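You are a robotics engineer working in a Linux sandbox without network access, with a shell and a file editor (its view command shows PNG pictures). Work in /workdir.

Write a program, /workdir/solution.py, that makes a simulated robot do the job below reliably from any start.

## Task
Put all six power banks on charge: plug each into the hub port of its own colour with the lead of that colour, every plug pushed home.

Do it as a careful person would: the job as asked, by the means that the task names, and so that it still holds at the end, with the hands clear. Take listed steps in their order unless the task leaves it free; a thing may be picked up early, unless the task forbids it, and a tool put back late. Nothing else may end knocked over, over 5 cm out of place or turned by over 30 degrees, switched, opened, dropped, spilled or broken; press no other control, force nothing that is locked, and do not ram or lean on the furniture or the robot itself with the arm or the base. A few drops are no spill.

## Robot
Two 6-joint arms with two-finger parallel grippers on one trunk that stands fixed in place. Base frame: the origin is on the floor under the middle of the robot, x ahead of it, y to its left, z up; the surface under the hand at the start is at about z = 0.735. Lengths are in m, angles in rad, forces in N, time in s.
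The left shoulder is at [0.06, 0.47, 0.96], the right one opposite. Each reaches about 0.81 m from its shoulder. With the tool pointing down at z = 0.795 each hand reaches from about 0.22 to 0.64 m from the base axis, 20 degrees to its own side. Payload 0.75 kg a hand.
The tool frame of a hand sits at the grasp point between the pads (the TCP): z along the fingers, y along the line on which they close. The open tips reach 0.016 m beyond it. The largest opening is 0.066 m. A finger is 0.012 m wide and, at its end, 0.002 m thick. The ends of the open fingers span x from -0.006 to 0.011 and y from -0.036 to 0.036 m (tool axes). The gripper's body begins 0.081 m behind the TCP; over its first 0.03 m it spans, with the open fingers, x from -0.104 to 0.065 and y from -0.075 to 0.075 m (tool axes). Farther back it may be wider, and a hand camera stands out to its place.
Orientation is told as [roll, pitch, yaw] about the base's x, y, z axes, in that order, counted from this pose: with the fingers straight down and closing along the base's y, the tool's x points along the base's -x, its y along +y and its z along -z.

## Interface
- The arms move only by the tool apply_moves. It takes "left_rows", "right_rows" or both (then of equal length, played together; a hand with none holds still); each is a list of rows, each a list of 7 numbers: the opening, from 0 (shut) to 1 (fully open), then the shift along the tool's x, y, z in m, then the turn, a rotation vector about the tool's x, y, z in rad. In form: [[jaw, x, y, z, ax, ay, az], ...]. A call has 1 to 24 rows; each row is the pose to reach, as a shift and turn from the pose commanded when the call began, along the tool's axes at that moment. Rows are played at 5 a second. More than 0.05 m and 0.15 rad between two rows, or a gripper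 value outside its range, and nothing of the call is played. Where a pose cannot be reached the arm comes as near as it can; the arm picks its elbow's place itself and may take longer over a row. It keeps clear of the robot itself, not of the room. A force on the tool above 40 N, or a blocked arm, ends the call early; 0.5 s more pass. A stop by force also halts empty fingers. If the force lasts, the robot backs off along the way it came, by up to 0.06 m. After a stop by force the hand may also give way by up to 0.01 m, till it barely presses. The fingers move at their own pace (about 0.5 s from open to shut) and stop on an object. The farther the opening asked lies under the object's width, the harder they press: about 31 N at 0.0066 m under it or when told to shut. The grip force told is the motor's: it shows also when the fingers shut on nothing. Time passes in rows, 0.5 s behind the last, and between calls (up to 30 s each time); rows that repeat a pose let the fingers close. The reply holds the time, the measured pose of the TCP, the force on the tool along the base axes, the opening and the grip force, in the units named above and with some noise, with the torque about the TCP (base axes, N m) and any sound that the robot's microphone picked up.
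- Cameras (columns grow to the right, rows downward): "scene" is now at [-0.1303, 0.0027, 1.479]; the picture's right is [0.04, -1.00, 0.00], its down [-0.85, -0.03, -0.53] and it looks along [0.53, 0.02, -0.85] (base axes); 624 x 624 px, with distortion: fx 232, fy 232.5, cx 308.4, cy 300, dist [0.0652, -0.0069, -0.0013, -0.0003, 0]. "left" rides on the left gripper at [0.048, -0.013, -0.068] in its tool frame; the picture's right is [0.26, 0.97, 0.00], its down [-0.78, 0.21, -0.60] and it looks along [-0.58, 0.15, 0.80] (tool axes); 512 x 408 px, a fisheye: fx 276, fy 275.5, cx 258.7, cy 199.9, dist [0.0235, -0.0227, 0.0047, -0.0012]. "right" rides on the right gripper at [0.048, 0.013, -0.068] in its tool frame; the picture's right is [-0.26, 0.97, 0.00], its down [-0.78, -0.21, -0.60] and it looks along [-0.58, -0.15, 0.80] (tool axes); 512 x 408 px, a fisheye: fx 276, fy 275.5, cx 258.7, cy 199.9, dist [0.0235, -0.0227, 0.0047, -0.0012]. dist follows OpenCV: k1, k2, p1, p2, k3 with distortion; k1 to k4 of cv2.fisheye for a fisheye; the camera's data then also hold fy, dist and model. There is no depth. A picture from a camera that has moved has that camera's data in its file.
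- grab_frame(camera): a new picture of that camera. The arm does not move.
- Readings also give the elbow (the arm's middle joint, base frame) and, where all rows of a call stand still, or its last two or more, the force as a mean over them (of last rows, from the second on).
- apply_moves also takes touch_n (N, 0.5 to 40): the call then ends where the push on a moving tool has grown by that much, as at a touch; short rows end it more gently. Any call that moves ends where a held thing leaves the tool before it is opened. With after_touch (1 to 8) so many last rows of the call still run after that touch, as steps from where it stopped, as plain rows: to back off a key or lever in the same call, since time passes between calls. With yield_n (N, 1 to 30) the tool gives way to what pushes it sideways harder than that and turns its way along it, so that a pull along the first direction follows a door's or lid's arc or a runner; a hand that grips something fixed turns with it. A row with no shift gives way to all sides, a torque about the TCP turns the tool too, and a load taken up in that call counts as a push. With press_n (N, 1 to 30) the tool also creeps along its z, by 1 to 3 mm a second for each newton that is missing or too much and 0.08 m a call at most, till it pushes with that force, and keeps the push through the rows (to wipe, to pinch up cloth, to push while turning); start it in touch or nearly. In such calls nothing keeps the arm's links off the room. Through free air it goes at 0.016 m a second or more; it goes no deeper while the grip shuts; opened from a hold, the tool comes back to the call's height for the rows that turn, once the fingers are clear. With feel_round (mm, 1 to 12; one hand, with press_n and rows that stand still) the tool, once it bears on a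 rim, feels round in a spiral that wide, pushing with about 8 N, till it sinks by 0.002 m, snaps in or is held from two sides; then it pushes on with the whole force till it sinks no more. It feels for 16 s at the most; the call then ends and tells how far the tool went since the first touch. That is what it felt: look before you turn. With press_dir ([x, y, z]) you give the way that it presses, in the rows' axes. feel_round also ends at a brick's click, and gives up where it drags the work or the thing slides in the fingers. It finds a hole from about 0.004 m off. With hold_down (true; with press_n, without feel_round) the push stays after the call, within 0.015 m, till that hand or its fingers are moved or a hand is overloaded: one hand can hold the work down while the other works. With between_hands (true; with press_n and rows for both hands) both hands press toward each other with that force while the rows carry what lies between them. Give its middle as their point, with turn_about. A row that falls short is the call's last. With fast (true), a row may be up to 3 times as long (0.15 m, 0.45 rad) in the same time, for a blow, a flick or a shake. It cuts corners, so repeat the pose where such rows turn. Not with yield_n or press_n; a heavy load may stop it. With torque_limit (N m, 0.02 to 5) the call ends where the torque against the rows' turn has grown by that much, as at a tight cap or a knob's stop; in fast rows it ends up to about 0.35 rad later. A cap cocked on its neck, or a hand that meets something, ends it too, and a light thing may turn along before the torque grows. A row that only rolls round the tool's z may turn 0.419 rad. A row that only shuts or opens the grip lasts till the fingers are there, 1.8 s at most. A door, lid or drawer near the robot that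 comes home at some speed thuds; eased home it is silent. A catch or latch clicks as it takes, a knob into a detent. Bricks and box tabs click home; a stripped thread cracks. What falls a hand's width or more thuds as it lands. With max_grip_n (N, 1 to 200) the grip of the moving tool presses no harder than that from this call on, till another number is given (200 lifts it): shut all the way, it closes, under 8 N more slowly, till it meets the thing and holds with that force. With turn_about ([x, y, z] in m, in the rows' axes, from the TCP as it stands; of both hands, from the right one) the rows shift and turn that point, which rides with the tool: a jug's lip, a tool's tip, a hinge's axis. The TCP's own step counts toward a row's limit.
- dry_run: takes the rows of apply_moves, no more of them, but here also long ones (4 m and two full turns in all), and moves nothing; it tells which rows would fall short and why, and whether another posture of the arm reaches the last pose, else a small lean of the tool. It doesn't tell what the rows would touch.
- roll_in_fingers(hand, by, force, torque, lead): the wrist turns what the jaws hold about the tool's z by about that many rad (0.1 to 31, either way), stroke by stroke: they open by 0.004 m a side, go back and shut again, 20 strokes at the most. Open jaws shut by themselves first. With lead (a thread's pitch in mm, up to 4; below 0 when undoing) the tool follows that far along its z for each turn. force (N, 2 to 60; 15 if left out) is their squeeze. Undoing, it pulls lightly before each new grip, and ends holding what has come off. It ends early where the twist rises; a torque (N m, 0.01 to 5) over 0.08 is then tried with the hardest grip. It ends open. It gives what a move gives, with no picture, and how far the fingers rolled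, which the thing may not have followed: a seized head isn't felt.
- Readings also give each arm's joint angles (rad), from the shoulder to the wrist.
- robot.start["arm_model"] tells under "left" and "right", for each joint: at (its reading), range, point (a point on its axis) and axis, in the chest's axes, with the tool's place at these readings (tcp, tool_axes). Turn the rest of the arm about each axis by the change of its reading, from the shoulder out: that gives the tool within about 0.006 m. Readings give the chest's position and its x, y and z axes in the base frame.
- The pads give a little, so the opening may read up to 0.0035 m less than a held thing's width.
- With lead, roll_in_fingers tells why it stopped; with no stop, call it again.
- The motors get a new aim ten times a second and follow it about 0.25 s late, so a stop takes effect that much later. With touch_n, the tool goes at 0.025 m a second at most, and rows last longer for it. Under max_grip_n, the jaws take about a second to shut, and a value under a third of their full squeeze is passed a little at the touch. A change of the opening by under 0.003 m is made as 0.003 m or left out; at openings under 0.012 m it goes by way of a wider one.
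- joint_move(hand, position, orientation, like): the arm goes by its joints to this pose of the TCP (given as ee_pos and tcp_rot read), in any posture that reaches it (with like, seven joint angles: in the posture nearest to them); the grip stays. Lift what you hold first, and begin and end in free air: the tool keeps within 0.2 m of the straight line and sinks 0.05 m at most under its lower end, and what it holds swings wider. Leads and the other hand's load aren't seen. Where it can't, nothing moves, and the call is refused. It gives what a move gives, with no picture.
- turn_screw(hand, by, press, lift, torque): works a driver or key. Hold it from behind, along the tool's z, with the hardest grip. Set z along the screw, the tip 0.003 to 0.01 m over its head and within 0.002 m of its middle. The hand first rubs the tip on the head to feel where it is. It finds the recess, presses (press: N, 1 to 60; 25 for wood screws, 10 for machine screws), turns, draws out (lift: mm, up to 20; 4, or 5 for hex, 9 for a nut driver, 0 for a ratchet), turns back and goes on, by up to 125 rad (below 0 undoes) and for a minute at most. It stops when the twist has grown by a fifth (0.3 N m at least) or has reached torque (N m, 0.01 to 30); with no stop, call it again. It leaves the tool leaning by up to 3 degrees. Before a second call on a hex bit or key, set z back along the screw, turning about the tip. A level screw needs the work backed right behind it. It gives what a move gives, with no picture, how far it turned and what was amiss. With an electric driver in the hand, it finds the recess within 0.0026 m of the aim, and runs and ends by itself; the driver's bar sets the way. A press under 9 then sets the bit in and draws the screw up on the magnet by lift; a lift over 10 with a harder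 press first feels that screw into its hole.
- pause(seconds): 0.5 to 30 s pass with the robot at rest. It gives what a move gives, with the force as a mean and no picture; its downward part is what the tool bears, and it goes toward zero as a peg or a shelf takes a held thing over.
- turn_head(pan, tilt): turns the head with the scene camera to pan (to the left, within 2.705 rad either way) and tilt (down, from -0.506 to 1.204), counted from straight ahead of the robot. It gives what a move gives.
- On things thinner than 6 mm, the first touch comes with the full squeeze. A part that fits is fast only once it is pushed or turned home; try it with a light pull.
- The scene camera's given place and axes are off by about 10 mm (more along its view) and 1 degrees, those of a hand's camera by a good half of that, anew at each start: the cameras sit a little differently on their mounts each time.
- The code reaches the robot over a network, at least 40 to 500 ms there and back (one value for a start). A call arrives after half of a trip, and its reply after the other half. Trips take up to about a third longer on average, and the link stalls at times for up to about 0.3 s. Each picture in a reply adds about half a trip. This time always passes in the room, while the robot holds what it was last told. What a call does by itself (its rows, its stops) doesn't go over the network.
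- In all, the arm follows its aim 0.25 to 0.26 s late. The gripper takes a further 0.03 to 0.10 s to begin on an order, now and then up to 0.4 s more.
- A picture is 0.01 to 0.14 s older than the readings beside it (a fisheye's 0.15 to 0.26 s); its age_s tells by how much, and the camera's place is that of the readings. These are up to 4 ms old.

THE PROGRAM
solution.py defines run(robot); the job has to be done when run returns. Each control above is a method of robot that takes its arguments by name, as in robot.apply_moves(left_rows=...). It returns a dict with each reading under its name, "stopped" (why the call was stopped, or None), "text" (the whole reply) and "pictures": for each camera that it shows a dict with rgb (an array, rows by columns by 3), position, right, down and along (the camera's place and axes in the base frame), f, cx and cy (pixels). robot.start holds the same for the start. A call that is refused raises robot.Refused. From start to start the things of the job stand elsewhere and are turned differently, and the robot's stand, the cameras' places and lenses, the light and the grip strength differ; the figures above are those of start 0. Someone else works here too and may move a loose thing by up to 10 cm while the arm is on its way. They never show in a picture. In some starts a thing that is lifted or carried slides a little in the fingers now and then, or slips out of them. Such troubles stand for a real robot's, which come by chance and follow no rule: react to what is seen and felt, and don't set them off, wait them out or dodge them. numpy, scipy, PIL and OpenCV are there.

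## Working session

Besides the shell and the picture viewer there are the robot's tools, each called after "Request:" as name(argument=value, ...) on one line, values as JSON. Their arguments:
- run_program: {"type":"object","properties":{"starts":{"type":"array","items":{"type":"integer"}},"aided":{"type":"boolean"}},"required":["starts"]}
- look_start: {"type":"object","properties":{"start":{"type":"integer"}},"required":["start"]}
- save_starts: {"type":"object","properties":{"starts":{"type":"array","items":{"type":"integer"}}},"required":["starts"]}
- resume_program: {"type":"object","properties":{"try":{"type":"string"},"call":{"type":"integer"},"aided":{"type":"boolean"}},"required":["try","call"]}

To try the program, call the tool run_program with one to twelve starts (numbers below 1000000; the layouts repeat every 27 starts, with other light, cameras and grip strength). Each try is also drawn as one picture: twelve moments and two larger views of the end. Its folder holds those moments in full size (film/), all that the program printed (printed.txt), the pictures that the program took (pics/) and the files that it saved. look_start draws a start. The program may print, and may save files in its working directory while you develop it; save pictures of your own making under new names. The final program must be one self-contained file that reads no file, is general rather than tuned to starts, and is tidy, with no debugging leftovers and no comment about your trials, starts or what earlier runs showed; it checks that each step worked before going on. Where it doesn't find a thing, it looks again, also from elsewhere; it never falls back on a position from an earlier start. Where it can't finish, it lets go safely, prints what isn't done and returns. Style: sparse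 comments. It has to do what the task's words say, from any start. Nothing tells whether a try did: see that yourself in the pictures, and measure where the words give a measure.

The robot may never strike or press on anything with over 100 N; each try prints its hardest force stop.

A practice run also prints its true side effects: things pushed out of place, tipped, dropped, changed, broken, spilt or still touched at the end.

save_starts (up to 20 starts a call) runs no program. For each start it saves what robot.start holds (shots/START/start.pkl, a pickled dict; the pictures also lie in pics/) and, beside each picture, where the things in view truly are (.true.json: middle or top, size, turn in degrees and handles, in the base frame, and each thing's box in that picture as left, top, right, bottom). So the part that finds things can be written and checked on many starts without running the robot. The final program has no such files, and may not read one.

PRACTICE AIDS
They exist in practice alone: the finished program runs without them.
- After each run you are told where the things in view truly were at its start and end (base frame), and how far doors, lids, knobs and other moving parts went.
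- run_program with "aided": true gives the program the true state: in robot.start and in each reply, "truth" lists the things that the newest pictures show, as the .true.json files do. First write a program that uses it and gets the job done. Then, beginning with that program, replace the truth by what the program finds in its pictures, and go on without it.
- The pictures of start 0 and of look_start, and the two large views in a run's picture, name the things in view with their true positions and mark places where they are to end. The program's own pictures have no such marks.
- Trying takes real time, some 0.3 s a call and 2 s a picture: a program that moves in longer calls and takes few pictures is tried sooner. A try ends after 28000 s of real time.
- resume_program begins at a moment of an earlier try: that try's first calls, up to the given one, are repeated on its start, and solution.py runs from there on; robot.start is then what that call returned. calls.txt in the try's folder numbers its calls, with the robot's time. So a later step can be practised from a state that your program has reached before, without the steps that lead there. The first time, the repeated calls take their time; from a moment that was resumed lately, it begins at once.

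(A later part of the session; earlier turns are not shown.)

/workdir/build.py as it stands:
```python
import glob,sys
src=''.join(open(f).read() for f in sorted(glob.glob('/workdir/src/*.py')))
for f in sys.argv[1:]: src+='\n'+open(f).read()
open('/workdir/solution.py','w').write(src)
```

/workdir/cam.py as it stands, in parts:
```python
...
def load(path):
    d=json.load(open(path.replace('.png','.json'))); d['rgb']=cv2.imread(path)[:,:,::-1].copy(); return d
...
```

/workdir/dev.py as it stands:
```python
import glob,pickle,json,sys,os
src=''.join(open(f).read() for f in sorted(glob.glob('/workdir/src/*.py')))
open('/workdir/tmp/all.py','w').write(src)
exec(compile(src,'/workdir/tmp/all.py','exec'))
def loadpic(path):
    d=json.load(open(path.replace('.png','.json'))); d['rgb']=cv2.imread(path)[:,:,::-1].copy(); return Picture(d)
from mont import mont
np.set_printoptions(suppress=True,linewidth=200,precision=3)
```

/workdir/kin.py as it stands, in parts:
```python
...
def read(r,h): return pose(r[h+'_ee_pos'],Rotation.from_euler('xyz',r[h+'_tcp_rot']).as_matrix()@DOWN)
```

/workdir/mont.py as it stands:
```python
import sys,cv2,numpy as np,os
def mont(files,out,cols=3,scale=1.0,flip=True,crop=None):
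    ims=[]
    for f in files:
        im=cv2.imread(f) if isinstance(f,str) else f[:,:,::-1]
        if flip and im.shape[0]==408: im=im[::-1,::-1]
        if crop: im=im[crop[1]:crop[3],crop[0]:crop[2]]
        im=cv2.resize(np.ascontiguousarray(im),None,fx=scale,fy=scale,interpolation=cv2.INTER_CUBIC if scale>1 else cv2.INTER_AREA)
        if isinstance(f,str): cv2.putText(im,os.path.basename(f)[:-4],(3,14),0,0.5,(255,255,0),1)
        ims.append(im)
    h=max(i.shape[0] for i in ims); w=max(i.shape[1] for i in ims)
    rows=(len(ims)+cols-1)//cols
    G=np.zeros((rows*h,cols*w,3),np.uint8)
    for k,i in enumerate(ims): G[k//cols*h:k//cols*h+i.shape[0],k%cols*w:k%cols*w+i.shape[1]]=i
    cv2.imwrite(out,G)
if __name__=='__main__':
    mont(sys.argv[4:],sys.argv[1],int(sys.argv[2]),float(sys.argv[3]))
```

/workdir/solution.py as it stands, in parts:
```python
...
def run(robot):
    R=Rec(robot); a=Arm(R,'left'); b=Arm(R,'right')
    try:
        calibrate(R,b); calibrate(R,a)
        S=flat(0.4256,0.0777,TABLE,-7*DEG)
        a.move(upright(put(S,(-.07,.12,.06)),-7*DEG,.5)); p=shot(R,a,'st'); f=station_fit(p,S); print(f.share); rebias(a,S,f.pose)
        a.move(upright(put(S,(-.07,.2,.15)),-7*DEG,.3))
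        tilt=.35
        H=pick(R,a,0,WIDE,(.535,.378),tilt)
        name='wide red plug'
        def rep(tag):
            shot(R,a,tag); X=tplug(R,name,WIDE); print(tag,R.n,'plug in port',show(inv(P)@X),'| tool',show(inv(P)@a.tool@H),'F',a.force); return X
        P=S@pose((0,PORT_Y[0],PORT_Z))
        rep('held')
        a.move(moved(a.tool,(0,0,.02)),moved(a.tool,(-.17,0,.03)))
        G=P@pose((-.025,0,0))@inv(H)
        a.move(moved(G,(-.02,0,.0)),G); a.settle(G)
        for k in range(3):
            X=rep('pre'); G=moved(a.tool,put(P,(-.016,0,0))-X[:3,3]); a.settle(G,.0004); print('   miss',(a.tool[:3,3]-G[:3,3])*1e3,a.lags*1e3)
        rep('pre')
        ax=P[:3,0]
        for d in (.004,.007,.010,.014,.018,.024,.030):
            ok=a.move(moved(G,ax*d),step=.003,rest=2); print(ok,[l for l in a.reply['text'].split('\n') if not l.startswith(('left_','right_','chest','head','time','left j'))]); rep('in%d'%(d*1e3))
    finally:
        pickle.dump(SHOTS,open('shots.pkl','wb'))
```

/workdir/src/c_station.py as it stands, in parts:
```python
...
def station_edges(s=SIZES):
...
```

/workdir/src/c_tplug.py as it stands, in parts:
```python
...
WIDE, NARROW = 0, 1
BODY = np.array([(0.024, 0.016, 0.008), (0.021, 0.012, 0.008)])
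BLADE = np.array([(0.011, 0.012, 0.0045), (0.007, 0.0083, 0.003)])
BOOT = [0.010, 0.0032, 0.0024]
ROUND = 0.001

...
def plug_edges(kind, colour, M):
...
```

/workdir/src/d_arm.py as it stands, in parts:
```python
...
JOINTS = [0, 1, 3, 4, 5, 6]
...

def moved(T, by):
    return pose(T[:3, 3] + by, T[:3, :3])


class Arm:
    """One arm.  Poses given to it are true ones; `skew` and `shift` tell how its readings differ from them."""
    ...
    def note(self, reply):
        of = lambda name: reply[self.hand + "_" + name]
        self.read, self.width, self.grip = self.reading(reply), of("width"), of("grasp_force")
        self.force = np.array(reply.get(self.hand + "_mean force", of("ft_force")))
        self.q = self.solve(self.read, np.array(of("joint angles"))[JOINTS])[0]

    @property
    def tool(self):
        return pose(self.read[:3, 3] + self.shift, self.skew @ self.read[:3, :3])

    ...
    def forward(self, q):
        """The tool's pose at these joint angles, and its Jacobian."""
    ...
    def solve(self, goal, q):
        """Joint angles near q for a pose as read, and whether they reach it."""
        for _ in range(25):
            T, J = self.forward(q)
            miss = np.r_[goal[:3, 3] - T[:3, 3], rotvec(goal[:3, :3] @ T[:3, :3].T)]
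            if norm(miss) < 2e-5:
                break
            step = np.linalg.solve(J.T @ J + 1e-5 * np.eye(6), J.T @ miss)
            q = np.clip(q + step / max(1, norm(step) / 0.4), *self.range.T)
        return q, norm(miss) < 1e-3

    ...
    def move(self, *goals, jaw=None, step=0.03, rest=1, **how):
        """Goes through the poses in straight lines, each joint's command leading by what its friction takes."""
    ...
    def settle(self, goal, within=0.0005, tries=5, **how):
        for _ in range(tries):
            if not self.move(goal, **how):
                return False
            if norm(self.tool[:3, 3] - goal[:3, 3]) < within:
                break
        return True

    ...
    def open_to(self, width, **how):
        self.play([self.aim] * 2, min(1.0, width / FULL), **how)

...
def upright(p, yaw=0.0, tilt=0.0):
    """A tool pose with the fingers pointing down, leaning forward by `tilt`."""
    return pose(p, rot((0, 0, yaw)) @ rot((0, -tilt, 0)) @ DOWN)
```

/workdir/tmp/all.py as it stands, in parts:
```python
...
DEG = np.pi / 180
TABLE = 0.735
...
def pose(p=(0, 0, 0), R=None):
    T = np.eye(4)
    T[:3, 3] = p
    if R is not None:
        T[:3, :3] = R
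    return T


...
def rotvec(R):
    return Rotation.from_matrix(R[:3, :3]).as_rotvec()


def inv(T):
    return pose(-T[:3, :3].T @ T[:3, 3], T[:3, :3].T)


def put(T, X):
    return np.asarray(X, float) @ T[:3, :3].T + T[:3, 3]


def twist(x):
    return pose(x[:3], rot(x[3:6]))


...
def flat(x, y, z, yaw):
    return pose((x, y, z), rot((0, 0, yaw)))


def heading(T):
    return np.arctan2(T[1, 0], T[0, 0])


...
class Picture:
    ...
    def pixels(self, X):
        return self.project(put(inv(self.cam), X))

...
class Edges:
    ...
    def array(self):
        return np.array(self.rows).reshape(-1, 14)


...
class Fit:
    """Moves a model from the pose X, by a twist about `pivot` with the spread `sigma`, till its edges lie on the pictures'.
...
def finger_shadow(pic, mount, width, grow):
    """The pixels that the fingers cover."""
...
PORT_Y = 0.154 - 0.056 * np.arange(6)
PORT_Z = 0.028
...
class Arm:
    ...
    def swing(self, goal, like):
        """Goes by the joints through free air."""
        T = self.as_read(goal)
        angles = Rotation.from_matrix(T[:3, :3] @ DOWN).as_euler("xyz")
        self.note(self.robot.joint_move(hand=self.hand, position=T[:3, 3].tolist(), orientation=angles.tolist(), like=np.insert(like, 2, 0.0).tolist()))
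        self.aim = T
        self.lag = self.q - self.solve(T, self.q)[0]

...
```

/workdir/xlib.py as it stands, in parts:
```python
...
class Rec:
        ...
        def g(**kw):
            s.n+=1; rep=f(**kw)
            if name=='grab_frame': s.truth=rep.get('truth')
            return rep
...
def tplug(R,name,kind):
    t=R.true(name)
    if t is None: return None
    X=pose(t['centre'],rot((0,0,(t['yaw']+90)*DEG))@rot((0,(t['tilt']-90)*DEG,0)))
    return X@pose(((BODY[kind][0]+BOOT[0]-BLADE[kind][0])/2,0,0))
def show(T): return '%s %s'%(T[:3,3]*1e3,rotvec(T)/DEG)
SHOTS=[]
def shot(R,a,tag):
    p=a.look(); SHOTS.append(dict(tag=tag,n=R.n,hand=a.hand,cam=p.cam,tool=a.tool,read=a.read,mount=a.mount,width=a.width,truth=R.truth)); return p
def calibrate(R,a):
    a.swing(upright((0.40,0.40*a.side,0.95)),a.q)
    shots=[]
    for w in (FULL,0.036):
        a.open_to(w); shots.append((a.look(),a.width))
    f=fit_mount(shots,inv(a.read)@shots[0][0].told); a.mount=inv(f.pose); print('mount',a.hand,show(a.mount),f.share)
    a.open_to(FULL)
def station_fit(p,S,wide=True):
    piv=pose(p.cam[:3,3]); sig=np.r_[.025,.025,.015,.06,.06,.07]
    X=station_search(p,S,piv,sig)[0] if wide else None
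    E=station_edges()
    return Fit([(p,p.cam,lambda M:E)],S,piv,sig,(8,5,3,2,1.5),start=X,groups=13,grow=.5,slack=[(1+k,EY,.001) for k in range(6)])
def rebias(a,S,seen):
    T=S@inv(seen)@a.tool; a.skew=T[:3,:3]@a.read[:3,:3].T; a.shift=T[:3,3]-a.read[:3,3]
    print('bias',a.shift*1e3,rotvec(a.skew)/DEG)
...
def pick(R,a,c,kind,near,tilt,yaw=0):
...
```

View /workdir/tmp/a.png

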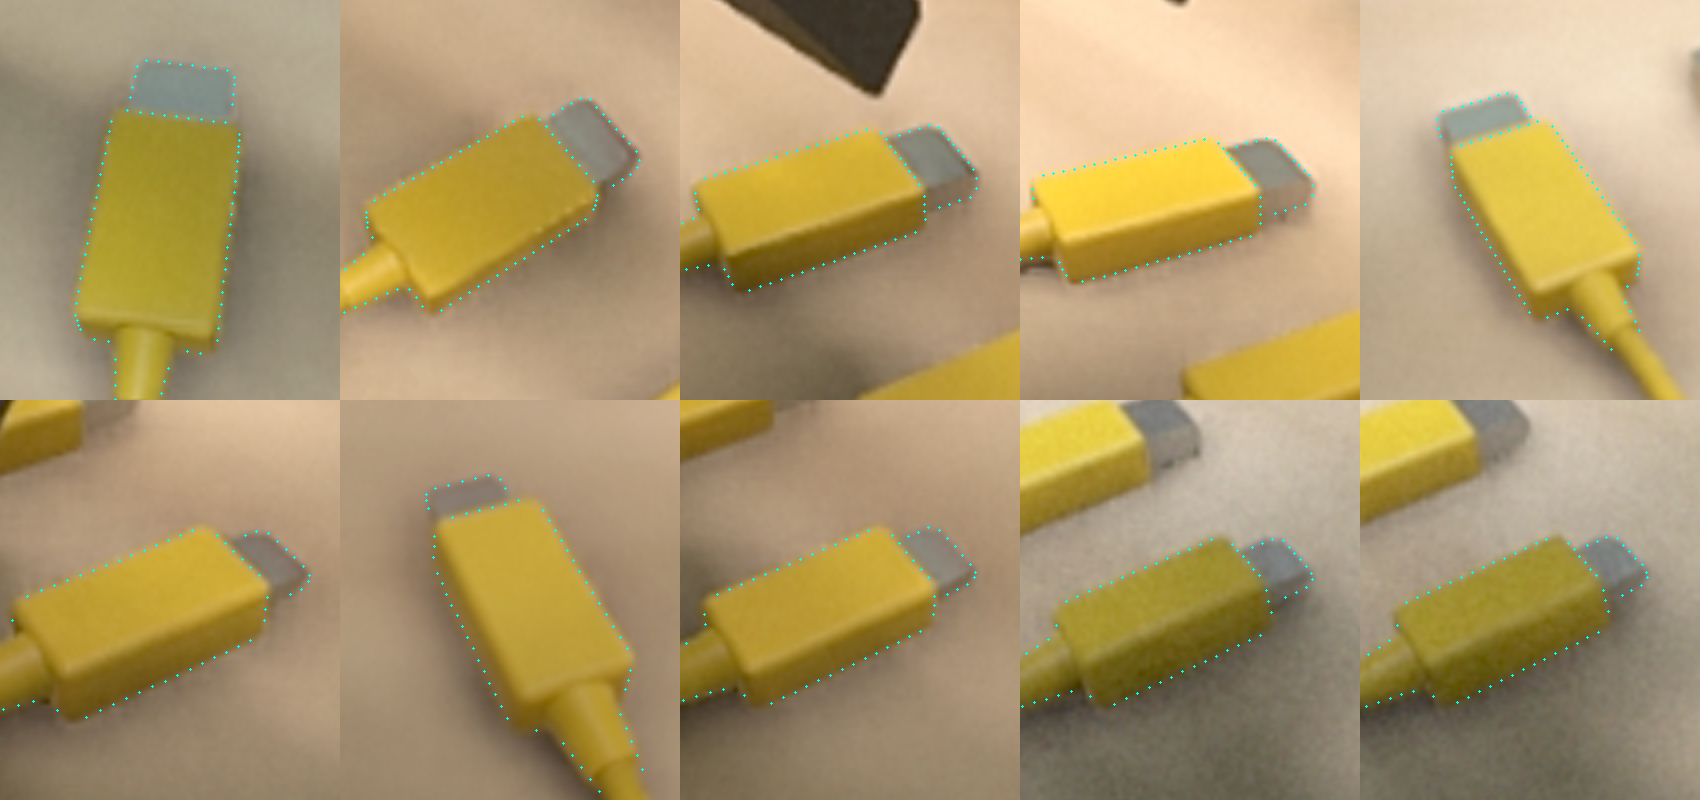

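```bash
cd /workdir; python3 - <<'E'
s=open('src/c_tplug.py').read()
s=s.replace('[(0.024, 0.016, 0.008), (0.021, 0.012, 0.008)]','[(0.028, 0.016, 0.008), (0.024, 0.012, 0.008)]').replace('[(0.011, 0.012, 0.0045), (0.007, 0.0083, 0.003)]','[(0.0088, 0.0124, 0.0044), (0.0064, 0.0084, 0.0025)]').replace('[0.010, 0.0032, 0.0024]','[0.008, 0.0032, 0.00225]').replace('ROUND = 0.001','ROUND = 0.0012')
open('src/c_tplug.py','w').write(s)
s=open('src/d_arm.py').read()
s=s.replace('''        self.q = self.solve(self.read, np.array(of("joint angles"))[JOINTS])[0]
''','''        q = np.array(of("joint angles"))[JOINTS]
        T, J = self.forward(q)
        weight = np.repeat([100.0, 3.0], 3)
        self.q = q + np.linalg.solve(J.T @ (weight[:, None] * J) + np.eye(6), J.T @ (weight * gap(T, self.read)))
''')
s=s.replace('''            miss = np.r_[goal[:3, 3] - T[:3, 3], rotvec(goal[:3, :3] @ T[:3, :3].T)]
''','''            miss = gap(T, goal)
''')
s=s.replace('''def moved(T, by):''','''def gap(A, B):
    """The shift and the turn from one pose to another, along the base's axes."""
    return np.r_[B[:3, 3] - A[:3, 3], rotvec(B[:3, :3] @ A[:3, :3].T)]


def moved(T, by):''')
open('src/d_arm.py','w').write(s)
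E
cat >> xlib.py <<'E'
def txt(a): return [l for l in a.reply['text'].split('\n') if not l.startswith(('left_','right_','chest','head','time','left j','right j'))]
def watch_pose(b,target,yaw,dist=.22,tilt=.45):
    T=upright((0,0,0),yaw,tilt); C=T@b.mount
    d=T[:3,:3]@np.array([-0.5,0,0.866])
    return moved(T,target-dist*d-C[:3,3])
E
cat > exp1.py <<'E'
def run(robot):
    R=Rec(robot); a=Arm(R,'left'); b=Arm(R,'right')
    try:
        calibrate(R,b); calibrate(R,a)
        S=flat(0.4256,0.0777,TABLE,-7*DEG)
        b.move(upright(put(S,(-.09,-.15,.12)),-7*DEG,.5),upright(put(S,(-.07,-.1,.07)),-7*DEG,.5)); p=shot(R,b,'st'); f=station_fit(p,S); print(f.share); rebias(b,S,f.pose)
        a.move(upright(put(S,(-.07,.12,.06)),-7*DEG,.5)); p=shot(R,a,'st'); f=station_fit(p,S); print(f.share); rebias(a,S,f.pose)
        a.move(upright(put(S,(-.07,.2,.15)),-7*DEG,.3))
        tilt=.35
        H=pick(R,a,0,WIDE,(.535,.378),tilt)
        name='wide red plug'
        def rep(tag):
            pa=shot(R,a,tag); X=tplug(R,name,WIDE); pb=shot(R,b,tag)
            print(tag,R.n,'true',show(inv(P)@X),'| tool',show(inv(P)@a.tool@H),'F',a.force)
            vs=[]
            for p in (pa,pb):
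                f=station_fit(p,S,False); p.cam=S@inv(f.pose)@p.cam; vs.append((p,p.cam,lambda M:plug_edges(WIDE,0,M))); print('    st %.2f %d'%(f.share,f.count),end='')
            X=a.tool@H; f=Fit(vs,X,X,np.array([.003,.003,.003,.03,.05,.03]),(5,3,2,1.5),groups=3); print('  seen %.2f'%f.share,show(inv(P)@f.pose),f.spread[:6]*1e3)
            return f.pose
        P=S@pose((0,PORT_Y[0],PORT_Z))
        a.move(moved(a.tool,(0,0,.02)),moved(a.tool,(-.17,0,.03)))
        G=P@pose((-.025,0,0))@inv(H)
        a.move(moved(G,(-.02,0,.0)),G); a.settle(G)
        print(b.move(watch_pose(b,P[:3,3],heading(S)+60*DEG)),txt(b)); p=shot(R,b,'st'); f=station_fit(p,S); print(f.share); rebias(b,S,f.pose)
        for k,x in enumerate((-.016,-.013,-.012)):
            X=rep('pre'); G=P@pose((x,0,0))@inv(X)@a.tool; a.settle(G,.0004); print('   miss',(a.tool[:3,3]-G[:3,3])*1e3,a.lags*1e3)
        rep('pre')
        ax=P[:3,0]
        for d in (.002,.004,.006,.009,.012,.016,.020):
            ok=a.move(moved(G,ax*d),step=.003,rest=2); print(ok,txt(a)); rep('in%d'%(d*1e3))
        a.open_to(.03); rep('free')
    finally:
        pickle.dump(SHOTS,open('shots.pkl','wb'))
E
python3 build.py xlib.py exp1.py
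```

```text
(no output)
```

Request:
run_program(starts=[0], aided=true)

```text
start 0: the program ran to its end; ended at 70 s after 82 calls; force stops 0; side effects: hub is still touched; picture: runs/011_start0/film.png
truly, at the start (base frame, m): short red lead middle [0.46, 0.337, 0.737]; wide red plug middle [0.535, 0.378, 0.739], turned -75.0 degrees; narrow red plug middle [0.546, 0.34, 0.739], turned -75.0 degrees; short yellow lead middle [0.275, 0.21, 0.737]; wide yellow plug middle [0.348, 0.255, 0.739], turned -71.0 degrees; narrow yellow plug middle [0.361, 0.217, 0.739], turned -71.0 degrees; short green lead middle [0.428, 0.53, 0.737]; wide green plug middle [0.512, 0.513, 0.739], turned -115.0 degrees; narrow green plug middle [0.495, 0.477, 0.739], turned -115.0 degrees; short blue lead middle [0.455, -0.352, 0.738]; wide blue plug middle [0.515, -0.29, 0.74], turned -57.0 degrees; narrow blue plug middle [0.536, -0.324, 0.739], turned -59.0 degrees; short pink lead middle [0.508, -0.287, 0.737]; wide pink plug middle [0.591, -0.269, 0.739], turned -92.0 degrees; narrow pink plug middle [0.591, -0.309, 0.739], turned -91.0 degrees; short white lead middle [0.353, -0.184, 0.737]
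truly, at the end (base frame, m): short red lead middle [0.32, 0.261, 0.739]; wide red plug middle [0.398, 0.238, 0.741], turned -120.0 degrees; narrow red plug middle [0.377, 0.311, 0.739], turned -38.0 degrees; short yellow lead middle [0.278, 0.206, 0.737]; wide yellow plug middle [0.352, 0.252, 0.739], turned -64.0 degrees; narrow yellow plug middle [0.361, 0.217, 0.739], turned -71.0 degrees; short green lead middle [0.428, 0.53, 0.737]; wide green plug middle [0.512, 0.513, 0.739], turned -115.0 degrees; narrow green plug middle [0.495, 0.477, 0.739], turned -115.0 degrees; narrow blue plug middle [0.536, -0.324, 0.739], turned -59.0 degrees; short pink lead middle [0.508, -0.287, 0.737]; wide pink plug middle [0.591, -0.269, 0.739], turned -92.0 degrees; narrow pink plug middle [0.591, -0.309, 0.739], turned -91.0 degrees; short white lead middle [0.353, -0.184, 0.737]; red power bank middle [0.54, 0.191, 0.809], turned -97.0 degrees; yellow power bank middle [0.533, 0.135, 0.809], turned -97.0 degrees
8 207  seen 0.31 [-14.    1.6  -1.7] [-0.2 -1.  -0. ] [ 0.4  0.2  0.2 24.1 15.6 10.2]
   miss [-0.5 -0.2 -0.2] [[ 2.1 29.6  7.9 11.6  6.6  4.1]
 [-4.3  6.5 -2.4  6.7  3.9  3.1]]
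pre 51 true [-18.1   0.4  -0.9] [ 0.  4. -1.] | tool [-14.4   0.2   1.5] [-0.   1.  -0.1] F [-6.7  3.5  1.3]
    st 0.91 64    st 0.99 210  seen 0.26 [-13.   -0.5   1.7] [ 0.2 -1.3  1.2] [ 0.6  0.1  0.4 21.  26.6 15.9]
   miss [-0.  -1.5  0.6] [[ 4.8 29.   7.6  4.   5.7  7.9]
 [-0.9  6.7  0.1  3.   4.   6.9]]
pre 58 true [-17.1   0.   -1.7] [ 0.1  3.  -3. ] | tool [-13.1  -0.8   0.5] [-0.3  2.  -1.3] F [ 7.6 -5.1 -6. ]
    st 0.46 32    st 1.00 211  seen 0.36 [-13.2  -2.8   0.7] [-0.7  2.9 -1.5] [ 0.3  0.2  0.3 24.7 15.9  6.7]
True []
in2 61 true [-15.4   2.2  -2.7] [ 0.1  3.  -3. ] | tool [-10.9   1.8  -0.5] [-0.1  2.2 -1.9] F [-6.3  4.2  2.2]
    st 0.91 60    st 0.97 204  seen 0.27 [-8.1  0.2 -1.9] [-0.6  1.6 -2. ] [ 0.5  0.2  0.3 23.1 26.3 20. ]
True []
in4 64 true [-13.5   3.5  -1.7] [ 0.1  3.  -3. ] | tool [-8.9  2.6 -0.1] [ 0.3  1.9 -1.7] F [-6.3  5.1  3. ]
    st 0.86 56    st 0.98 207  seen 0.38 [-8.   1.6 -0.4] [-0.1 -1.4 -2.4] [ 0.4  0.2  0.2 21.7 14.1 10.6]
True []
in6 67 true [-11.3   1.5  -1.7] [ 0.1  3.  -4. ] | tool [-6.5  1.1  0.6] [ 0.5  1.8 -2.7] F [-7.1  4.7  2.7]
    st 0.81 57    st 0.95 202  seen 0.40 [-8.8  0.1  0.1] [-0.1 -2.  -3.1] [ 0.3  0.1  0.2 22.6 12.3  6.2]
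True []
in9 70 true [-8.9 -1.  -2.7] [ 0.1  3.  -3. ] | tool [-4.5 -1.3 -1.2] [-0.1  2.6 -1.8] F [-7.4  4.2  2.6]
    st 0.86 60    st 0.90 191  seen 0.29 [-1.9 -0.5 -3.7] [-0.5  4.9 -0.6] [ 0.4  0.2  0.3 22.5 17.9 17.4]
True []
in12 73 true [-8.2  1.1 -2.9] [ 0.1  4.  -3. ] | tool [-3.3  0.7 -1.1] [ 0.   2.6 -1.5] F [-7.3  4.   3.5]
    st 0.84 59    st 0.90 190  seen 0.33 [-1.6 -0.2 -1.8] [-0.5  0.2 -1.6] [ 0.4  0.2  0.3 22.9 21.9 11.7]
True []
in16 76 true [-6.2  1.1 -2.9] [ 0.1  4.  -4. ] | tool [-1.5  0.3 -0.7] [ 0.5  2.5 -2.4] F [-12.6   6.7   3.6]
    st 0.79 55    st 0.86 183  seen 0.37 [-1.1  0.1 -0.8] [-0.  -1.5 -1.4] [ 0.4  0.4  0.3 23.2 14.3 15.9]
True []
in20 79 true [-5.2  0.7 -4.9] [ 0.1  8.  -2. ] | tool [-0.4  0.5 -2.8] [ 0.2  3.  -1. ] F [-20.1  10.1   9.5]
    st 0.76 52    st 0.86 183  seen 0.24 [-1.6 -0.2 -0.8] [-0.   2.7 -1.2] [ 0.5  0.3  0.3 25.2 18.1 18.1]
free 82 true [-34.5  -3.5 -20.1] [ -1.6  -7.9 -23. ] | tool [11.4  3.3  1.7] [-0.6  2.  -0.6] F [-10.2   5.6   4.7]
    st 1.00 100    st 0.84 179  seen 0.14 [9.7 3.8 3.1] [-0.6  3.5 -0.9] [ 0.8  0.7  0.5 22.  35.7 24. ]
```

```bash
cd /workdir; head -20 runs/011_start0/printed.txt; cat > v1.py <<'E'
from dev import *
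run=sys.argv[1]; tags=sys.argv[2].split(','); SH=pickle.load(open(run+'/shots.pkl','rb'))
files=sorted(f for f in glob.glob(run+'/pics/*.png') if not os.path.basename(f).startswith('000'))
files=files[len(files)-len(SH):]
S=flat(0.4256,0.0777,TABLE,-7*DEG); P=put(S,(-.012,PORT_Y[0],PORT_Z))
ims={'left':[],'right':[]}
for s,f in zip(SH,files):
    if s['tag'] in tags:
        p=loadpic(f); p.cam=s['cam']; uv=p.pixels(P); k=3 if s['hand']=='left' else 5; w=300//k//2
        im=cv2.getRectSubPix((255*(p.rgb/255)**.7).astype(np.uint8),(2*w,2*w),tuple(map(float,uv))); im=np.ascontiguousarray(cv2.resize(im,None,fx=k,fy=k,interpolation=cv2.INTER_CUBIC)[::-1,::-1]); cv2.putText(im,s['tag'],(3,14),0,.5,(0,255,255)); ims[s['hand']].append(im)
mont(ims['left']+ims['right'],'tmp/a.png',len(ims['left']),1,flip=False)
E
python3 v1.py runs/011_start0 in2,in9,in12,in16,in20,free
```

```text
mount right [ 37.9  14.1 -66.8] [-25.4 -33.4 101.2] 1.0
mount left [ 46.8  -8.5 -68.9] [-31.7 -23.9  72.5] 0.9811320754716981
0.9916666666666667
bias [ 2.2 -1.9  2. ] [-2.  -1.8  2.1]
1.0
bias [ 0.1 -3.5 -0.9] [ 4.1 -1.6 -6.1]
far score 1.00 share 0.96 [556.4 381.8 737.8] [-0.4 -1.6 15.8] spread [ 1.3  0.3  2.2 27.9 29.1  6.5]
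mid score 1.00 share 1.00 [552.2 382.4 738.6] [ 0.7 -0.8 16.1] spread [ 0.9  0.2  1.1 19.3 17.9  4.1]
near score 1.00 share 0.99 [551.1 382.7 739. ] [ 0.6 -0.8 16.2] spread [ 0.8  0.1  0.8 18.2 13.8  4.4]
down [-1.3 -1.3 -0.4] [ 0.1 -0.2  0.4] [ 8.8 -3.  -2.7]
open 0.9594594594594594 [-13.4   1.4  19.6] [  -0.5 -160.5    0.9]
width 0.0148 31.5
shut 1.0 [-13.4  -0.1  18. ] [   1.2 -161.6   -0.2]
True []
0.9906103286384976
bias [-0.9 -5.5 -3.7] [-2.5 -1.3  1.3]
pre 37 true [-29.3   0.8  -1.5] [ 0.  2. -2.] | tool [-25.2   0.3  -0.2] [-0.1  0.1  0.3] F [-0.9 -0.2  2.6]
    st 0.92 47    st 1.00 212  seen 0.12 [-24.7  -0.6   0.6] [-0.1  0.4  0.2] [ 0.6  0.4  0.5 29.4 36.4 27.9]
   miss [1.6 1.  0.7] [[ -2.5  29.6  11.3  12.7   6.4  -3.1]
 [ -4.6   6.3  -0.7   3.8  -6.  -18. ]]
```

View /workdir/tmp/a.png

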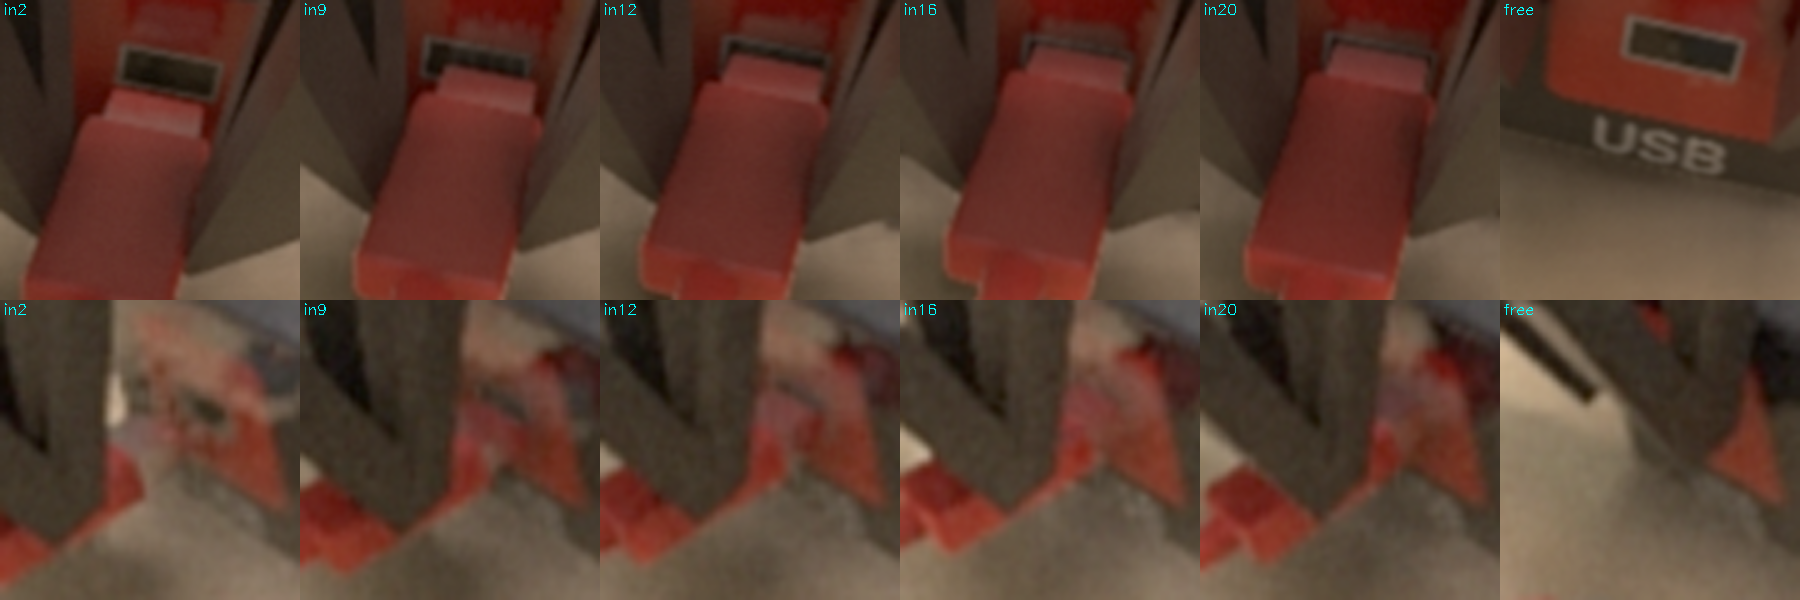

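```bash
cd /workdir; cat >> xlib.py <<'E'
CALLS=[]
_note=Arm.note
_play=Arm.play
def play(self,aims,jaw=None,**how):
    q0=self.q; ok=_play(self,aims,jaw,**how)
    r=self.reply; h=self.hand
    CALLS.append(dict(hand=h,ok=ok,q0=q0,q=self.q,qc=self.q-self.lag,F=self.force,T=np.array(r[h+'_torque']),J=self.forward(self.q)[1],read=self.read,aim=self.aim,how=how,t=r['time'],qr=np.array(r[h+'_joint angles'])[JOINTS],tag=TAG[0],n=len(aims)))
    return ok
TAG=['']
Arm.play=play
E
cat > exp2.py <<'E'
def run(robot):
    R=Rec(robot); a=Arm(R,'left'); b=Arm(R,'right')
    try:
        b.swing(upright((0.40,-0.40,0.95)),b.q); a.swing(upright((0.40,0.40,0.95)),a.q)
        for G in (upright((.40,.2,.87),0,.35),upright((.45,.03,.87),0,.35)):
            TAG[0]='go'; a.move(G); q=a.q-a.lag
            for j in range(6):
                w=(6,24,14,6,6,6)[j]*1e-3
                for k,d in enumerate([w*1.5,.002,.002,.002,.001,.001,.001,.001,.004,-w,-.002,-.002,-.002,-.002,-.001,-.001,-.001,-.001,-.004,w*.5]):
                    TAG[0]='j%d'%j; q=q+d*np.eye(6)[j]; a.play([a.forward(q)[0]]*3)
    finally:
        pickle.dump(CALLS,open('calls.pkl','wb'))
E
python3 build.py xlib.py exp2.py
```

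```text
(no output)
```

Request:
run_program(starts=[0,5], aided=true)

```text
start 0: the program ran to its end; ended at 298 s after 244 calls; force stops 0; side effects: none; picture: runs/012_start0/film.png
truly, at the start (base frame, m): short red lead middle [0.46, 0.337, 0.737]; wide red plug middle [0.535, 0.378, 0.739], turned -75.0 degrees; narrow red plug middle [0.546, 0.34, 0.739], turned -75.0 degrees; short yellow lead middle [0.275, 0.21, 0.737]; wide yellow plug middle [0.348, 0.255, 0.739], turned -71.0 degrees; narrow yellow plug middle [0.361, 0.217, 0.739], turned -71.0 degrees; short green lead middle [0.428, 0.53, 0.737]; wide green plug middle [0.512, 0.513, 0.739], turned -115.0 degrees; narrow green plug middle [0.495, 0.477, 0.739], turned -115.0 degrees; short blue lead middle [0.455, -0.352, 0.738]; wide blue plug middle [0.515, -0.29, 0.74], turned -57.0 degrees; narrow blue plug middle [0.536, -0.324, 0.739], turned -59.0 degrees; short pink lead middle [0.508, -0.287, 0.737]; wide pink plug middle [0.591, -0.269, 0.739], turned -92.0 degrees; narrow pink plug middle [0.591, -0.309, 0.739], turned -91.0 degrees; short white lead middle [0.353, -0.184, 0.737]
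truly, at the end (base frame, m): short red lead middle [0.46, 0.337, 0.737]; wide red plug middle [0.535, 0.378, 0.739], turned -75.0 degrees; narrow red plug middle [0.546, 0.34, 0.739], turned -75.0 degrees; short yellow lead middle [0.275, 0.21, 0.737]; wide yellow plug middle [0.348, 0.255, 0.739], turned -71.0 degrees; narrow yellow plug middle [0.361, 0.217, 0.739], turned -71.0 degrees; short green lead middle [0.428, 0.53, 0.737]; wide green plug middle [0.512, 0.513, 0.739], turned -115.0 degrees; narrow green plug middle [0.495, 0.477, 0.739], turned -115.0 degrees; short blue lead middle [0.455, -0.352, 0.738]; wide blue plug middle [0.515, -0.29, 0.74], turned -57.0 degrees; narrow blue plug middle [0.536, -0.324, 0.739], turned -59.0 degrees; short pink lead middle [0.508, -0.287, 0.737]; wide pink plug middle [0.591, -0.269, 0.739], turned -92.0 degrees; narrow pink plug middle [0.591, -0.309, 0.739], turned -91.0 degrees; short white lead middle [0.353, -0.184, 0.737]

start 5: the program ran to its end; ended at 309 s after 244 calls; force stops 0; side effects: none; picture: runs/012_start5/film.png
truly, at the start (base frame, m): short red lead middle [0.527, 0.306, 0.737]; wide red plug middle [0.596, 0.321, 0.739], turned -67.0 degrees; narrow red plug middle [0.612, 0.284, 0.739], turned -67.0 degrees; short yellow lead middle [0.397, 0.25, 0.737]; wide yellow plug middle [0.472, 0.289, 0.739], turned -76.0 degrees; narrow yellow plug middle [0.483, 0.251, 0.739], turned -76.0 degrees; short green lead middle [0.487, 0.439, 0.737]; wide green plug middle [0.55, 0.497, 0.739], turned -61.0 degrees; narrow green plug middle [0.57, 0.462, 0.739], turned -61.0 degrees; short blue lead middle [0.573, -0.293, 0.738]; wide blue plug middle [0.622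, -0.224, 0.739], turned -50.0 degrees; narrow blue plug middle [0.651, -0.254, 0.739], turned -50.0 degrees; short pink lead middle [0.525, -0.31, 0.737]; wide pink plug middle [0.606, -0.338, 0.74], turned -124.0 degrees; narrow pink plug middle [0.583, -0.373, 0.739], turned -124.0 degrees; short white lead middle [0.369, -0.295, 0.737]
truly, at the end (base frame, m): short red lead middle [0.527, 0.306, 0.737]; wide red plug middle [0.596, 0.321, 0.739], turned -67.0 degrees; narrow red plug middle [0.612, 0.284, 0.739], turned -67.0 degrees; short yellow lead middle [0.397, 0.25, 0.737]; wide yellow plug middle [0.472, 0.289, 0.739], turned -76.0 degrees; narrow yellow plug middle [0.483, 0.251, 0.739], turned -76.0 degrees; short green lead middle [0.487, 0.439, 0.737]; wide green plug middle [0.55, 0.497, 0.739], turned -61.0 degrees; narrow green plug middle [0.57, 0.462, 0.739], turned -61.0 degrees; short blue lead middle [0.573, -0.293, 0.738]; wide blue plug middle [0.622, -0.224, 0.739], turned -50.0 degrees; narrow blue plug middle [0.651, -0.254, 0.739], turned -50.0 degrees; short pink lead middle [0.525, -0.31, 0.737]; wide pink plug middle [0.606, -0.338, 0.74], turned -124.0 degrees; narrow pink plug middle [0.583, -0.373, 0.739], turned -124.0 degrees; short white lead middle [0.369, -0.295, 0.737]
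```

```bash
cd /workdir; cat > an3.py <<'E'
from dev import *
np.set_printoptions(precision=1,linewidth=250)
for r in ('runs/012_start0','runs/012_start5'):
    C=pickle.load(open(r+'/calls.pkl','rb'))
    for blk in (0,1):
        B=C[blk*121:(blk+1)*121]; print(r,'q',np.round(B[0]['q'],2))
        for j in range(6):
            L=B[1+20*j:21+20*j]; prev=B[20*j]
            print(' j',j,'lag',' '.join('%5.1f'%((c['q']-c['qc'])[j]*1e3) for c in L))
            if blk==0 and r.endswith('0'): print('     dq ',' '.join('%5.1f'%((c['q']-c['q0'])[j]*1e3) for c in L)); print('     tau',' '.join('%5.2f'%((c['J'].T@np.r_[c['F'],c['T']])[j]) for c in L))
        X=np.array([c['q']-c['qc'] for c in B]); Y=np.array([c['J'].T@np.r_[c['F'],c['T']] for c in B]); o=[]
        for j in range(6):
            A=np.c_[X[:,j],np.ones(len(Y))]; c=np.linalg.lstsq(A,Y[:,j],rcond=None)[0]; o.append('K%5.0f o%5.2f e%4.2f'%(c[0],c[1],np.std(A@c-Y[:,j])))
        print(' | '.join(o))
E
python3 an3.py
```

```text
runs/012_start0 q [ 0.8  0.3  1.9 -0.4  0.7  1. ]
 j 0 lag  -1.9  -3.9  -5.7  -4.7  -4.5  -5.6  -5.9  -6.3  -5.2   0.8   2.5   2.0   3.2   2.5   1.5   2.4   3.2   2.6   1.7  -1.2
     dq    8.3   0.0   0.2   3.0   1.2  -0.1   0.7   0.7   5.0   0.0  -0.3  -2.5  -0.8  -2.7  -2.0  -0.1  -0.1  -1.6  -4.9   0.1
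     tau -0.44 -0.53 -0.42 -0.51 -0.30 -0.43 -0.55 -0.45 -0.34 -0.22  0.15  0.20  0.14 -0.05  0.02 -0.01 -0.12  0.03  0.04 -0.24
 j 1 lag   7.6   5.8   5.1   4.9   3.8   5.3   4.6   4.3   6.8  29.6  30.6  32.4  31.9  31.9  32.1  28.9  29.4  28.1  29.5  17.4
     dq   33.9   0.2   1.3   1.8  -0.1   2.6   0.3   0.6   6.6  -1.3  -1.0  -0.2  -2.4  -2.0  -0.8  -4.2  -0.5  -2.3  -2.6  -0.1
     tau -0.68 -0.45 -0.73 -1.21 -1.43 -0.76 -1.04 -1.23 -0.20  1.14  1.65  1.77  2.00  2.06  2.15  1.39  1.22  1.39  1.60  0.17
 j 2 lag  -0.6   2.8   3.2   4.4   3.0   2.4   1.2   1.1  -1.8   7.8   8.8  10.2  10.6   8.3   6.8   7.2   7.5   7.5  11.5   4.3
     dq   15.9   5.4   2.4   3.1  -0.3   0.4  -0.2   0.9   1.1  -4.4  -1.0  -0.6  -1.6  -4.3  -2.5  -0.6  -0.7  -1.0  -0.0  -0.2
     tau -2.01 -2.27 -2.36 -1.57 -1.13 -1.03 -1.52 -1.76 -1.44  2.30  2.22  0.92  2.03  2.35  2.25  1.74  1.12  2.42  0.08 -1.33
 j 3 lag  -3.8  -5.8  -1.9  -3.8  -4.9  -5.9  -6.9   1.2  -2.8   3.2   4.9   8.2   4.5   6.6   7.6   8.6  10.2  11.2  11.7   7.0
     dq    7.2  -0.0   5.9   0.0  -0.1   0.0  -0.0   9.1   0.0  -0.1  -0.3   1.4  -5.7   0.1  -0.0   0.0   0.6   0.0  -3.5  -1.7
     tau -0.16 -0.11 -0.13 -0.13 -0.13 -0.08 -0.07 -0.00 -0.08 -0.00 -0.00  0.03  0.12  0.20  0.12  0.11  0.12  0.14  0.09  0.02
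 j 4 lag  -4.0  -6.4  -8.5 -10.5  -5.4  -6.4  -6.7  -8.0  -1.4   4.8   6.9  -1.1  -0.0   1.6   1.6   3.3   3.8   5.0   9.5   6.0
     dq    2.6  -0.4  -0.1   0.0   6.1   0.0   0.7  -0.3  10.6   0.2   0.1 -10.0  -0.9  -0.4  -1.0   0.7  -0.5   0.2   0.6  -0.5
     tau -0.72 -0.45 -0.54 -0.44 -0.49 -0.55 -0.78 -0.79  0.22  0.40  0.32 -0.69 -0.73 -0.31  0.19  0.52  0.47  0.33  0.89  0.91
 j 5 lag  -0.4  -2.5  -4.6  -2.0  -3.3  -4.0  -4.9  -5.9   2.4  -5.7  -3.9  -1.8   0.2   2.2   3.3   4.5   5.7   7.4  11.4   8.4
     dq    9.4  -0.1  -0.1   4.6  -0.3   0.3   0.1   0.0  12.3 -14.1  -0.2   0.1   0.0   0.0   0.1   0.2   0.2   0.7   0.0   0.0
     tau  0.02  0.05  0.02  0.07  0.07  0.07  0.05  0.05  0.08 -0.05 -0.02 -0.03 -0.03 -0.03 -0.04  0.11  0.10  0.06  0.09  0.04
K   66 o-0.00 e0.22 | K   77 o-0.85 e0.41 | K  311 o-1.70 e1.02 | K   10 o-0.01 e0.09 | K   65 o-0.01 e0.69 | K    2 o-0.00 e0.05
runs/012_start0 q [ 0.9  0.8  1.  -0.3  1.1  1. ]
 j 0 lag  -3.1  -3.2  -3.1  -2.2  -1.5  -2.4  -2.9  -4.0  -5.0   1.0   2.4   0.4   2.6   4.1   2.9   1.5   2.5   3.4   5.0   2.0
 j 1 lag   6.6   5.7   4.3   6.5   6.1   5.2   5.2   4.7   0.6  25.0  26.7  28.2  29.3  30.8  31.0  31.8  32.3  32.8  36.9  24.3
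 j 2 lag  13.1  11.5  10.6   9.0   7.7   6.7   5.7  10.5   7.7  20.4  14.1  15.5   7.5  16.6  17.1  17.8  13.4  13.4   8.6   6.5
 j 3 lag   2.8   0.8  -1.2  -3.2  -4.2  -5.2   0.1  -0.9  -4.9   1.1   3.5   5.6   7.6   0.3   1.3   2.2   3.8   4.2   8.5   5.4
 j 4 lag  -9.5  -0.6  -2.5  -4.4  -5.9  -8.0  -7.4  -8.3 -12.2  -3.2  -1.1   1.0   4.9  -0.5  -0.4   0.6  -2.6  -1.6   2.4  -0.7
 j 5 lag  -3.6  -5.6   0.5  -1.8  -2.9  -3.5  -4.3  -5.3   1.3   6.8   8.8   4.3   6.6   8.6   9.5  11.2   5.5   6.4  10.5   7.5
K   41 o 0.05 e0.38 | K   79 o-1.29 e0.91 | K   56 o-0.84 e1.72 | K    4 o 0.02 e0.13 | K  134 o 0.23 e1.05 | K    4 o 0.00 e0.03
runs/012_start5 q [ 0.8  0.3  1.9 -0.4  0.7  1. ]
 j 0 lag  -4.6  -4.0  -6.2  -4.1  -4.9  -5.6  -2.7  -3.6  -1.1   3.7   4.0   4.6   5.0   4.3   3.9   3.9   3.9   3.1   4.3   1.3
 j 1 lag   9.3   7.8   5.9   4.3   4.1   4.7   4.0   3.3   3.2  27.2  28.5  26.9  28.0  28.4  28.5  28.9  28.2  28.7  27.5  13.5
 j 2 lag   0.8   3.8   2.3   0.2  -0.6   4.3   3.8   4.4   1.2  12.9  12.0  10.0   9.8   7.9   8.3   8.0   9.2  10.0   5.8   1.8
 j 3 lag  -5.1  -5.6  -6.6  -7.9  -9.0  -7.6  -8.6  -9.5   4.7   3.8   5.8   0.1   2.1   4.2   4.7   5.7   6.7   2.3   6.3   3.3
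 j 4 lag  -7.6  -8.8  -9.8   4.1   3.1   2.3   1.7   0.7   1.5   6.9   8.1   9.0  10.3  12.2  -1.1  -0.6   1.6   2.5   5.7   2.7
 j 5 lag  -2.0  -4.1  -6.0  -8.1   4.5   2.8   4.0   3.5  -3.3   3.9   5.6   7.6  -2.9  -1.0  -0.6   0.4   1.3   2.4   6.9   3.9
K   34 o-0.03 e0.21 | K   92 o-1.13 e0.45 | K  283 o-1.54 e1.00 | K   16 o 0.00 e0.10 | K   74 o-0.02 e0.52 | K    1 o 0.01 e0.05
runs/012_start5 q [ 0.9  0.8  1.  -0.3  1.1  1.1]
 j 0 lag  -2.0  -2.5  -3.7  -4.9  -4.4  -5.3  -4.8  -4.2  -0.8   4.9   4.8   2.7   2.7   4.3   4.4   4.1   5.1   3.0   3.3   0.2
 j 1 lag   1.3   2.7   4.8   3.6   2.5   8.9   9.4   8.8   4.6  28.7  30.9  33.0  34.4  36.1  37.1  37.2  37.2  38.0  40.8  28.7
 j 2 lag  -5.8  -6.8   0.6   1.2   6.0   5.6   8.2   7.4   7.1  19.9  20.7  17.3  18.2   7.3   5.9   6.7   3.7   4.5   8.6   7.8
 j 3 lag  -0.4  -2.4  -5.6  -0.4  -0.7  -1.6  -2.7  -3.6   0.2   3.7   5.7   7.7  -0.3   1.4   2.7   3.7   4.6   5.6   9.8   6.0
 j 4 lag  -7.4  -8.6 -10.8 -12.7 -14.2  -2.0  -3.0  -4.2  -5.5   0.0   2.8   4.9   7.5  10.1   4.2   5.1   6.1   4.4   8.8  -1.7
 j 5 lag   1.7  -1.5  -2.6   2.4   1.4   0.4  -0.0  -1.3  -5.4   0.9   4.0   6.0   8.0   6.5   7.4   8.5   9.4  10.3   1.8  -1.6
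K   77 o-0.08 e0.44 | K   35 o-0.27 e1.03 | K  135 o-0.91 e1.90 | K   -0 o 0.06 e0.11 | K   64 o 0.15 e1.40 | K    3 o 0.01 e0.03
```

```bash
cd /workdir; cat > an4.py <<'E'
from dev import *
exec(open('xlib.py').read())
run='runs/011_start0'; SH=pickle.load(open(run+'/shots.pkl','rb'))
files=sorted(f for f in glob.glob(run+'/pics/*.png') if not os.path.basename(f).startswith('000')); files=files[len(files)-len(SH):]
S=flat(0.4256,0.0777,TABLE,-7*DEG); P=S@pose((0,PORT_Y[0],PORT_Z)); H=twist(np.r_[-.0134,0,.018,0,-161*DEG,0]); ims=[]
for s,f in zip(SH,files):
    if s['hand']!='left' or s['tag'] in ('st','far','mid','near','open','free'): continue
    p=loadpic(f); p.cam=s['cam']; p.hidden=finger_shadow(p,s['mount'],s['width'],1)
    X=s['tool']@H; g=Fit([(p,p.cam,lambda M:plug_edges(0,0,M))],X,X@pose((-.015,0,0)),np.array([.002,.0003,.002,.005,.08,.005]),(5,3,2,1.5),groups=3,grow=.2)
    Hh=inv(s['tool'])@g.pose
    E=station_edges(); f2=Fit([(p,p.cam,lambda M:E)],S,P,np.r_[[.005]*3,[.01]*3],(8,5,3,2,1.5),groups=13,grow=.3)
    t=[t for t in s['truth'] if t['name']=='wide red plug'][0]
    print(s['tag'],'%.2f'%g.share,show(inv(H)@Hh),'| st %.2f'%f2.share,'plug in port',show(inv(f2.pose@pose((0,PORT_Y[0],PORT_Z)))@g.pose),'true c',put(inv(P),t['centre'])*1e3+(13.6,0,0),t['tilt'],t['foot_top_z'])
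    im=cv2.resize((255*(p.rgb/255)**.6).astype(np.uint8),None,fx=3,fy=3,interpolation=cv2.INTER_CUBIC)
    for q in np.r_[p.pixels(put(g.pose,g.used[:,:3])),p.pixels(put(f2.pose,f2.used[:,:3]))]: cv2.circle(im,tuple(np.rint(q*3+1).astype(int)),1,(0,255,255),-1)
    ims.append(im[380:860,620:900][::-1,::-1])
mont(ims[::2]+ims[-1:],'tmp/a.png',7,1,flip=False)
E
python3 an4.py
```

```text
shut 0.86 [-0.5  0.1  0.3] [ 0.  -0.1 -0.1] | st 0.00 plug in port [ 86.3 162.1 -22.2] [ 0.1 -1.1 22.4] true c [ 84.7 156.3 -23. ] 91 [0.735, 0.744]
pre 0.91 [-0.2 -0.   0.1] [ 0.  -0.8 -0.1] | st 0.93 plug in port [-30.4  -0.5  -0.8] [-0.8 -1.1 -0.5] true c [-29.2   1.2  -1. ] 92 [0.757, 0.767]
pre 0.88 [-1.1  0.1 -0.5] [ 0.  -3.4  0.1] | st 0.90 plug in port [-20.8   0.9  -0.7] [-1.  -4.2 -0.3] true c [-18.3   2.6  -2. ] 96 [0.755, 0.768]
pre 0.88 [-1.3  0.1 -0.5] [ 0.  -3.1  0.1] | st 0.90 plug in port [-20.6  -0.7   1.1] [-0.9 -2.5 -0.5] true c [-18.1   0.6   0. ] 94 [0.757, 0.769]
pre 0.88 [-1.1  0.1 -0.6] [ 0.  -3.5  0.1] | st 0.84 plug in port [-19.7  -1.6   0.1] [-1.3 -1.9 -1.7] true c [-17.1   0.7  -1. ] 93 [0.757, 0.768]
in2 0.76 [-1.   0.1 -0.7] [-0.  -3.6  0.2] | st 0.84 plug in port [-17.5   0.8  -0.9] [-1.2 -1.9 -2.3] true c [-15.3   2.9  -2. ] 93 [0.756, 0.767]
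in4 0.80 [-1.   0.1 -0.7] [-0.  -3.9  0.2] | st 0.85 plug in port [-15.3   1.8  -0.7] [-0.6 -2.3 -2. ] true c [-13.5   4.2  -1. ] 93 [0.756, 0.767]
in6 0.76 [-1.1  0.1 -0.6] [-0.  -3.8  0.2] | st 0.79 plug in port [-13.1  -0.1   0.2] [-0.5 -2.4 -3. ] true c [-11.3   2.4  -1. ] 93 [0.757, 0.768]
in9 0.73 [-0.9  0.1 -0.8] [-0.  -4.   0.2] | st 0.82 plug in port [-11.1  -2.4  -1.6] [-1.1 -1.8 -2.1] true c [-8.9 -0.3 -2. ] 93 [0.756, 0.766]
in12 0.78 [-1.   0.  -0.5] [-0.  -5.   0.1] | st 0.82 plug in port [-10.3  -0.3  -0.9] [-1.  -2.8 -2. ] true c [-8.2  1.8 -2. ] 94 [0.755, 0.767]
in16 0.56 [-1.   0.1 -0.3] [-0.   0.8  0.1] | st 0.78 plug in port [-8.7  0.3 -0.2] [-0.4  2.9 -2.9] true c [-6.2  2.1 -2. ] 94 [0.756, 0.767]
in20 0.47 [-0.9  0.1  0.5] [-0.  -1.2  0.1] | st 0.78 plug in port [-7.6  0.1 -1.2] [-0.8  1.4 -1.4] true c [-5.1  1.2 -3. ] 98 [0.753, 0.767]
```

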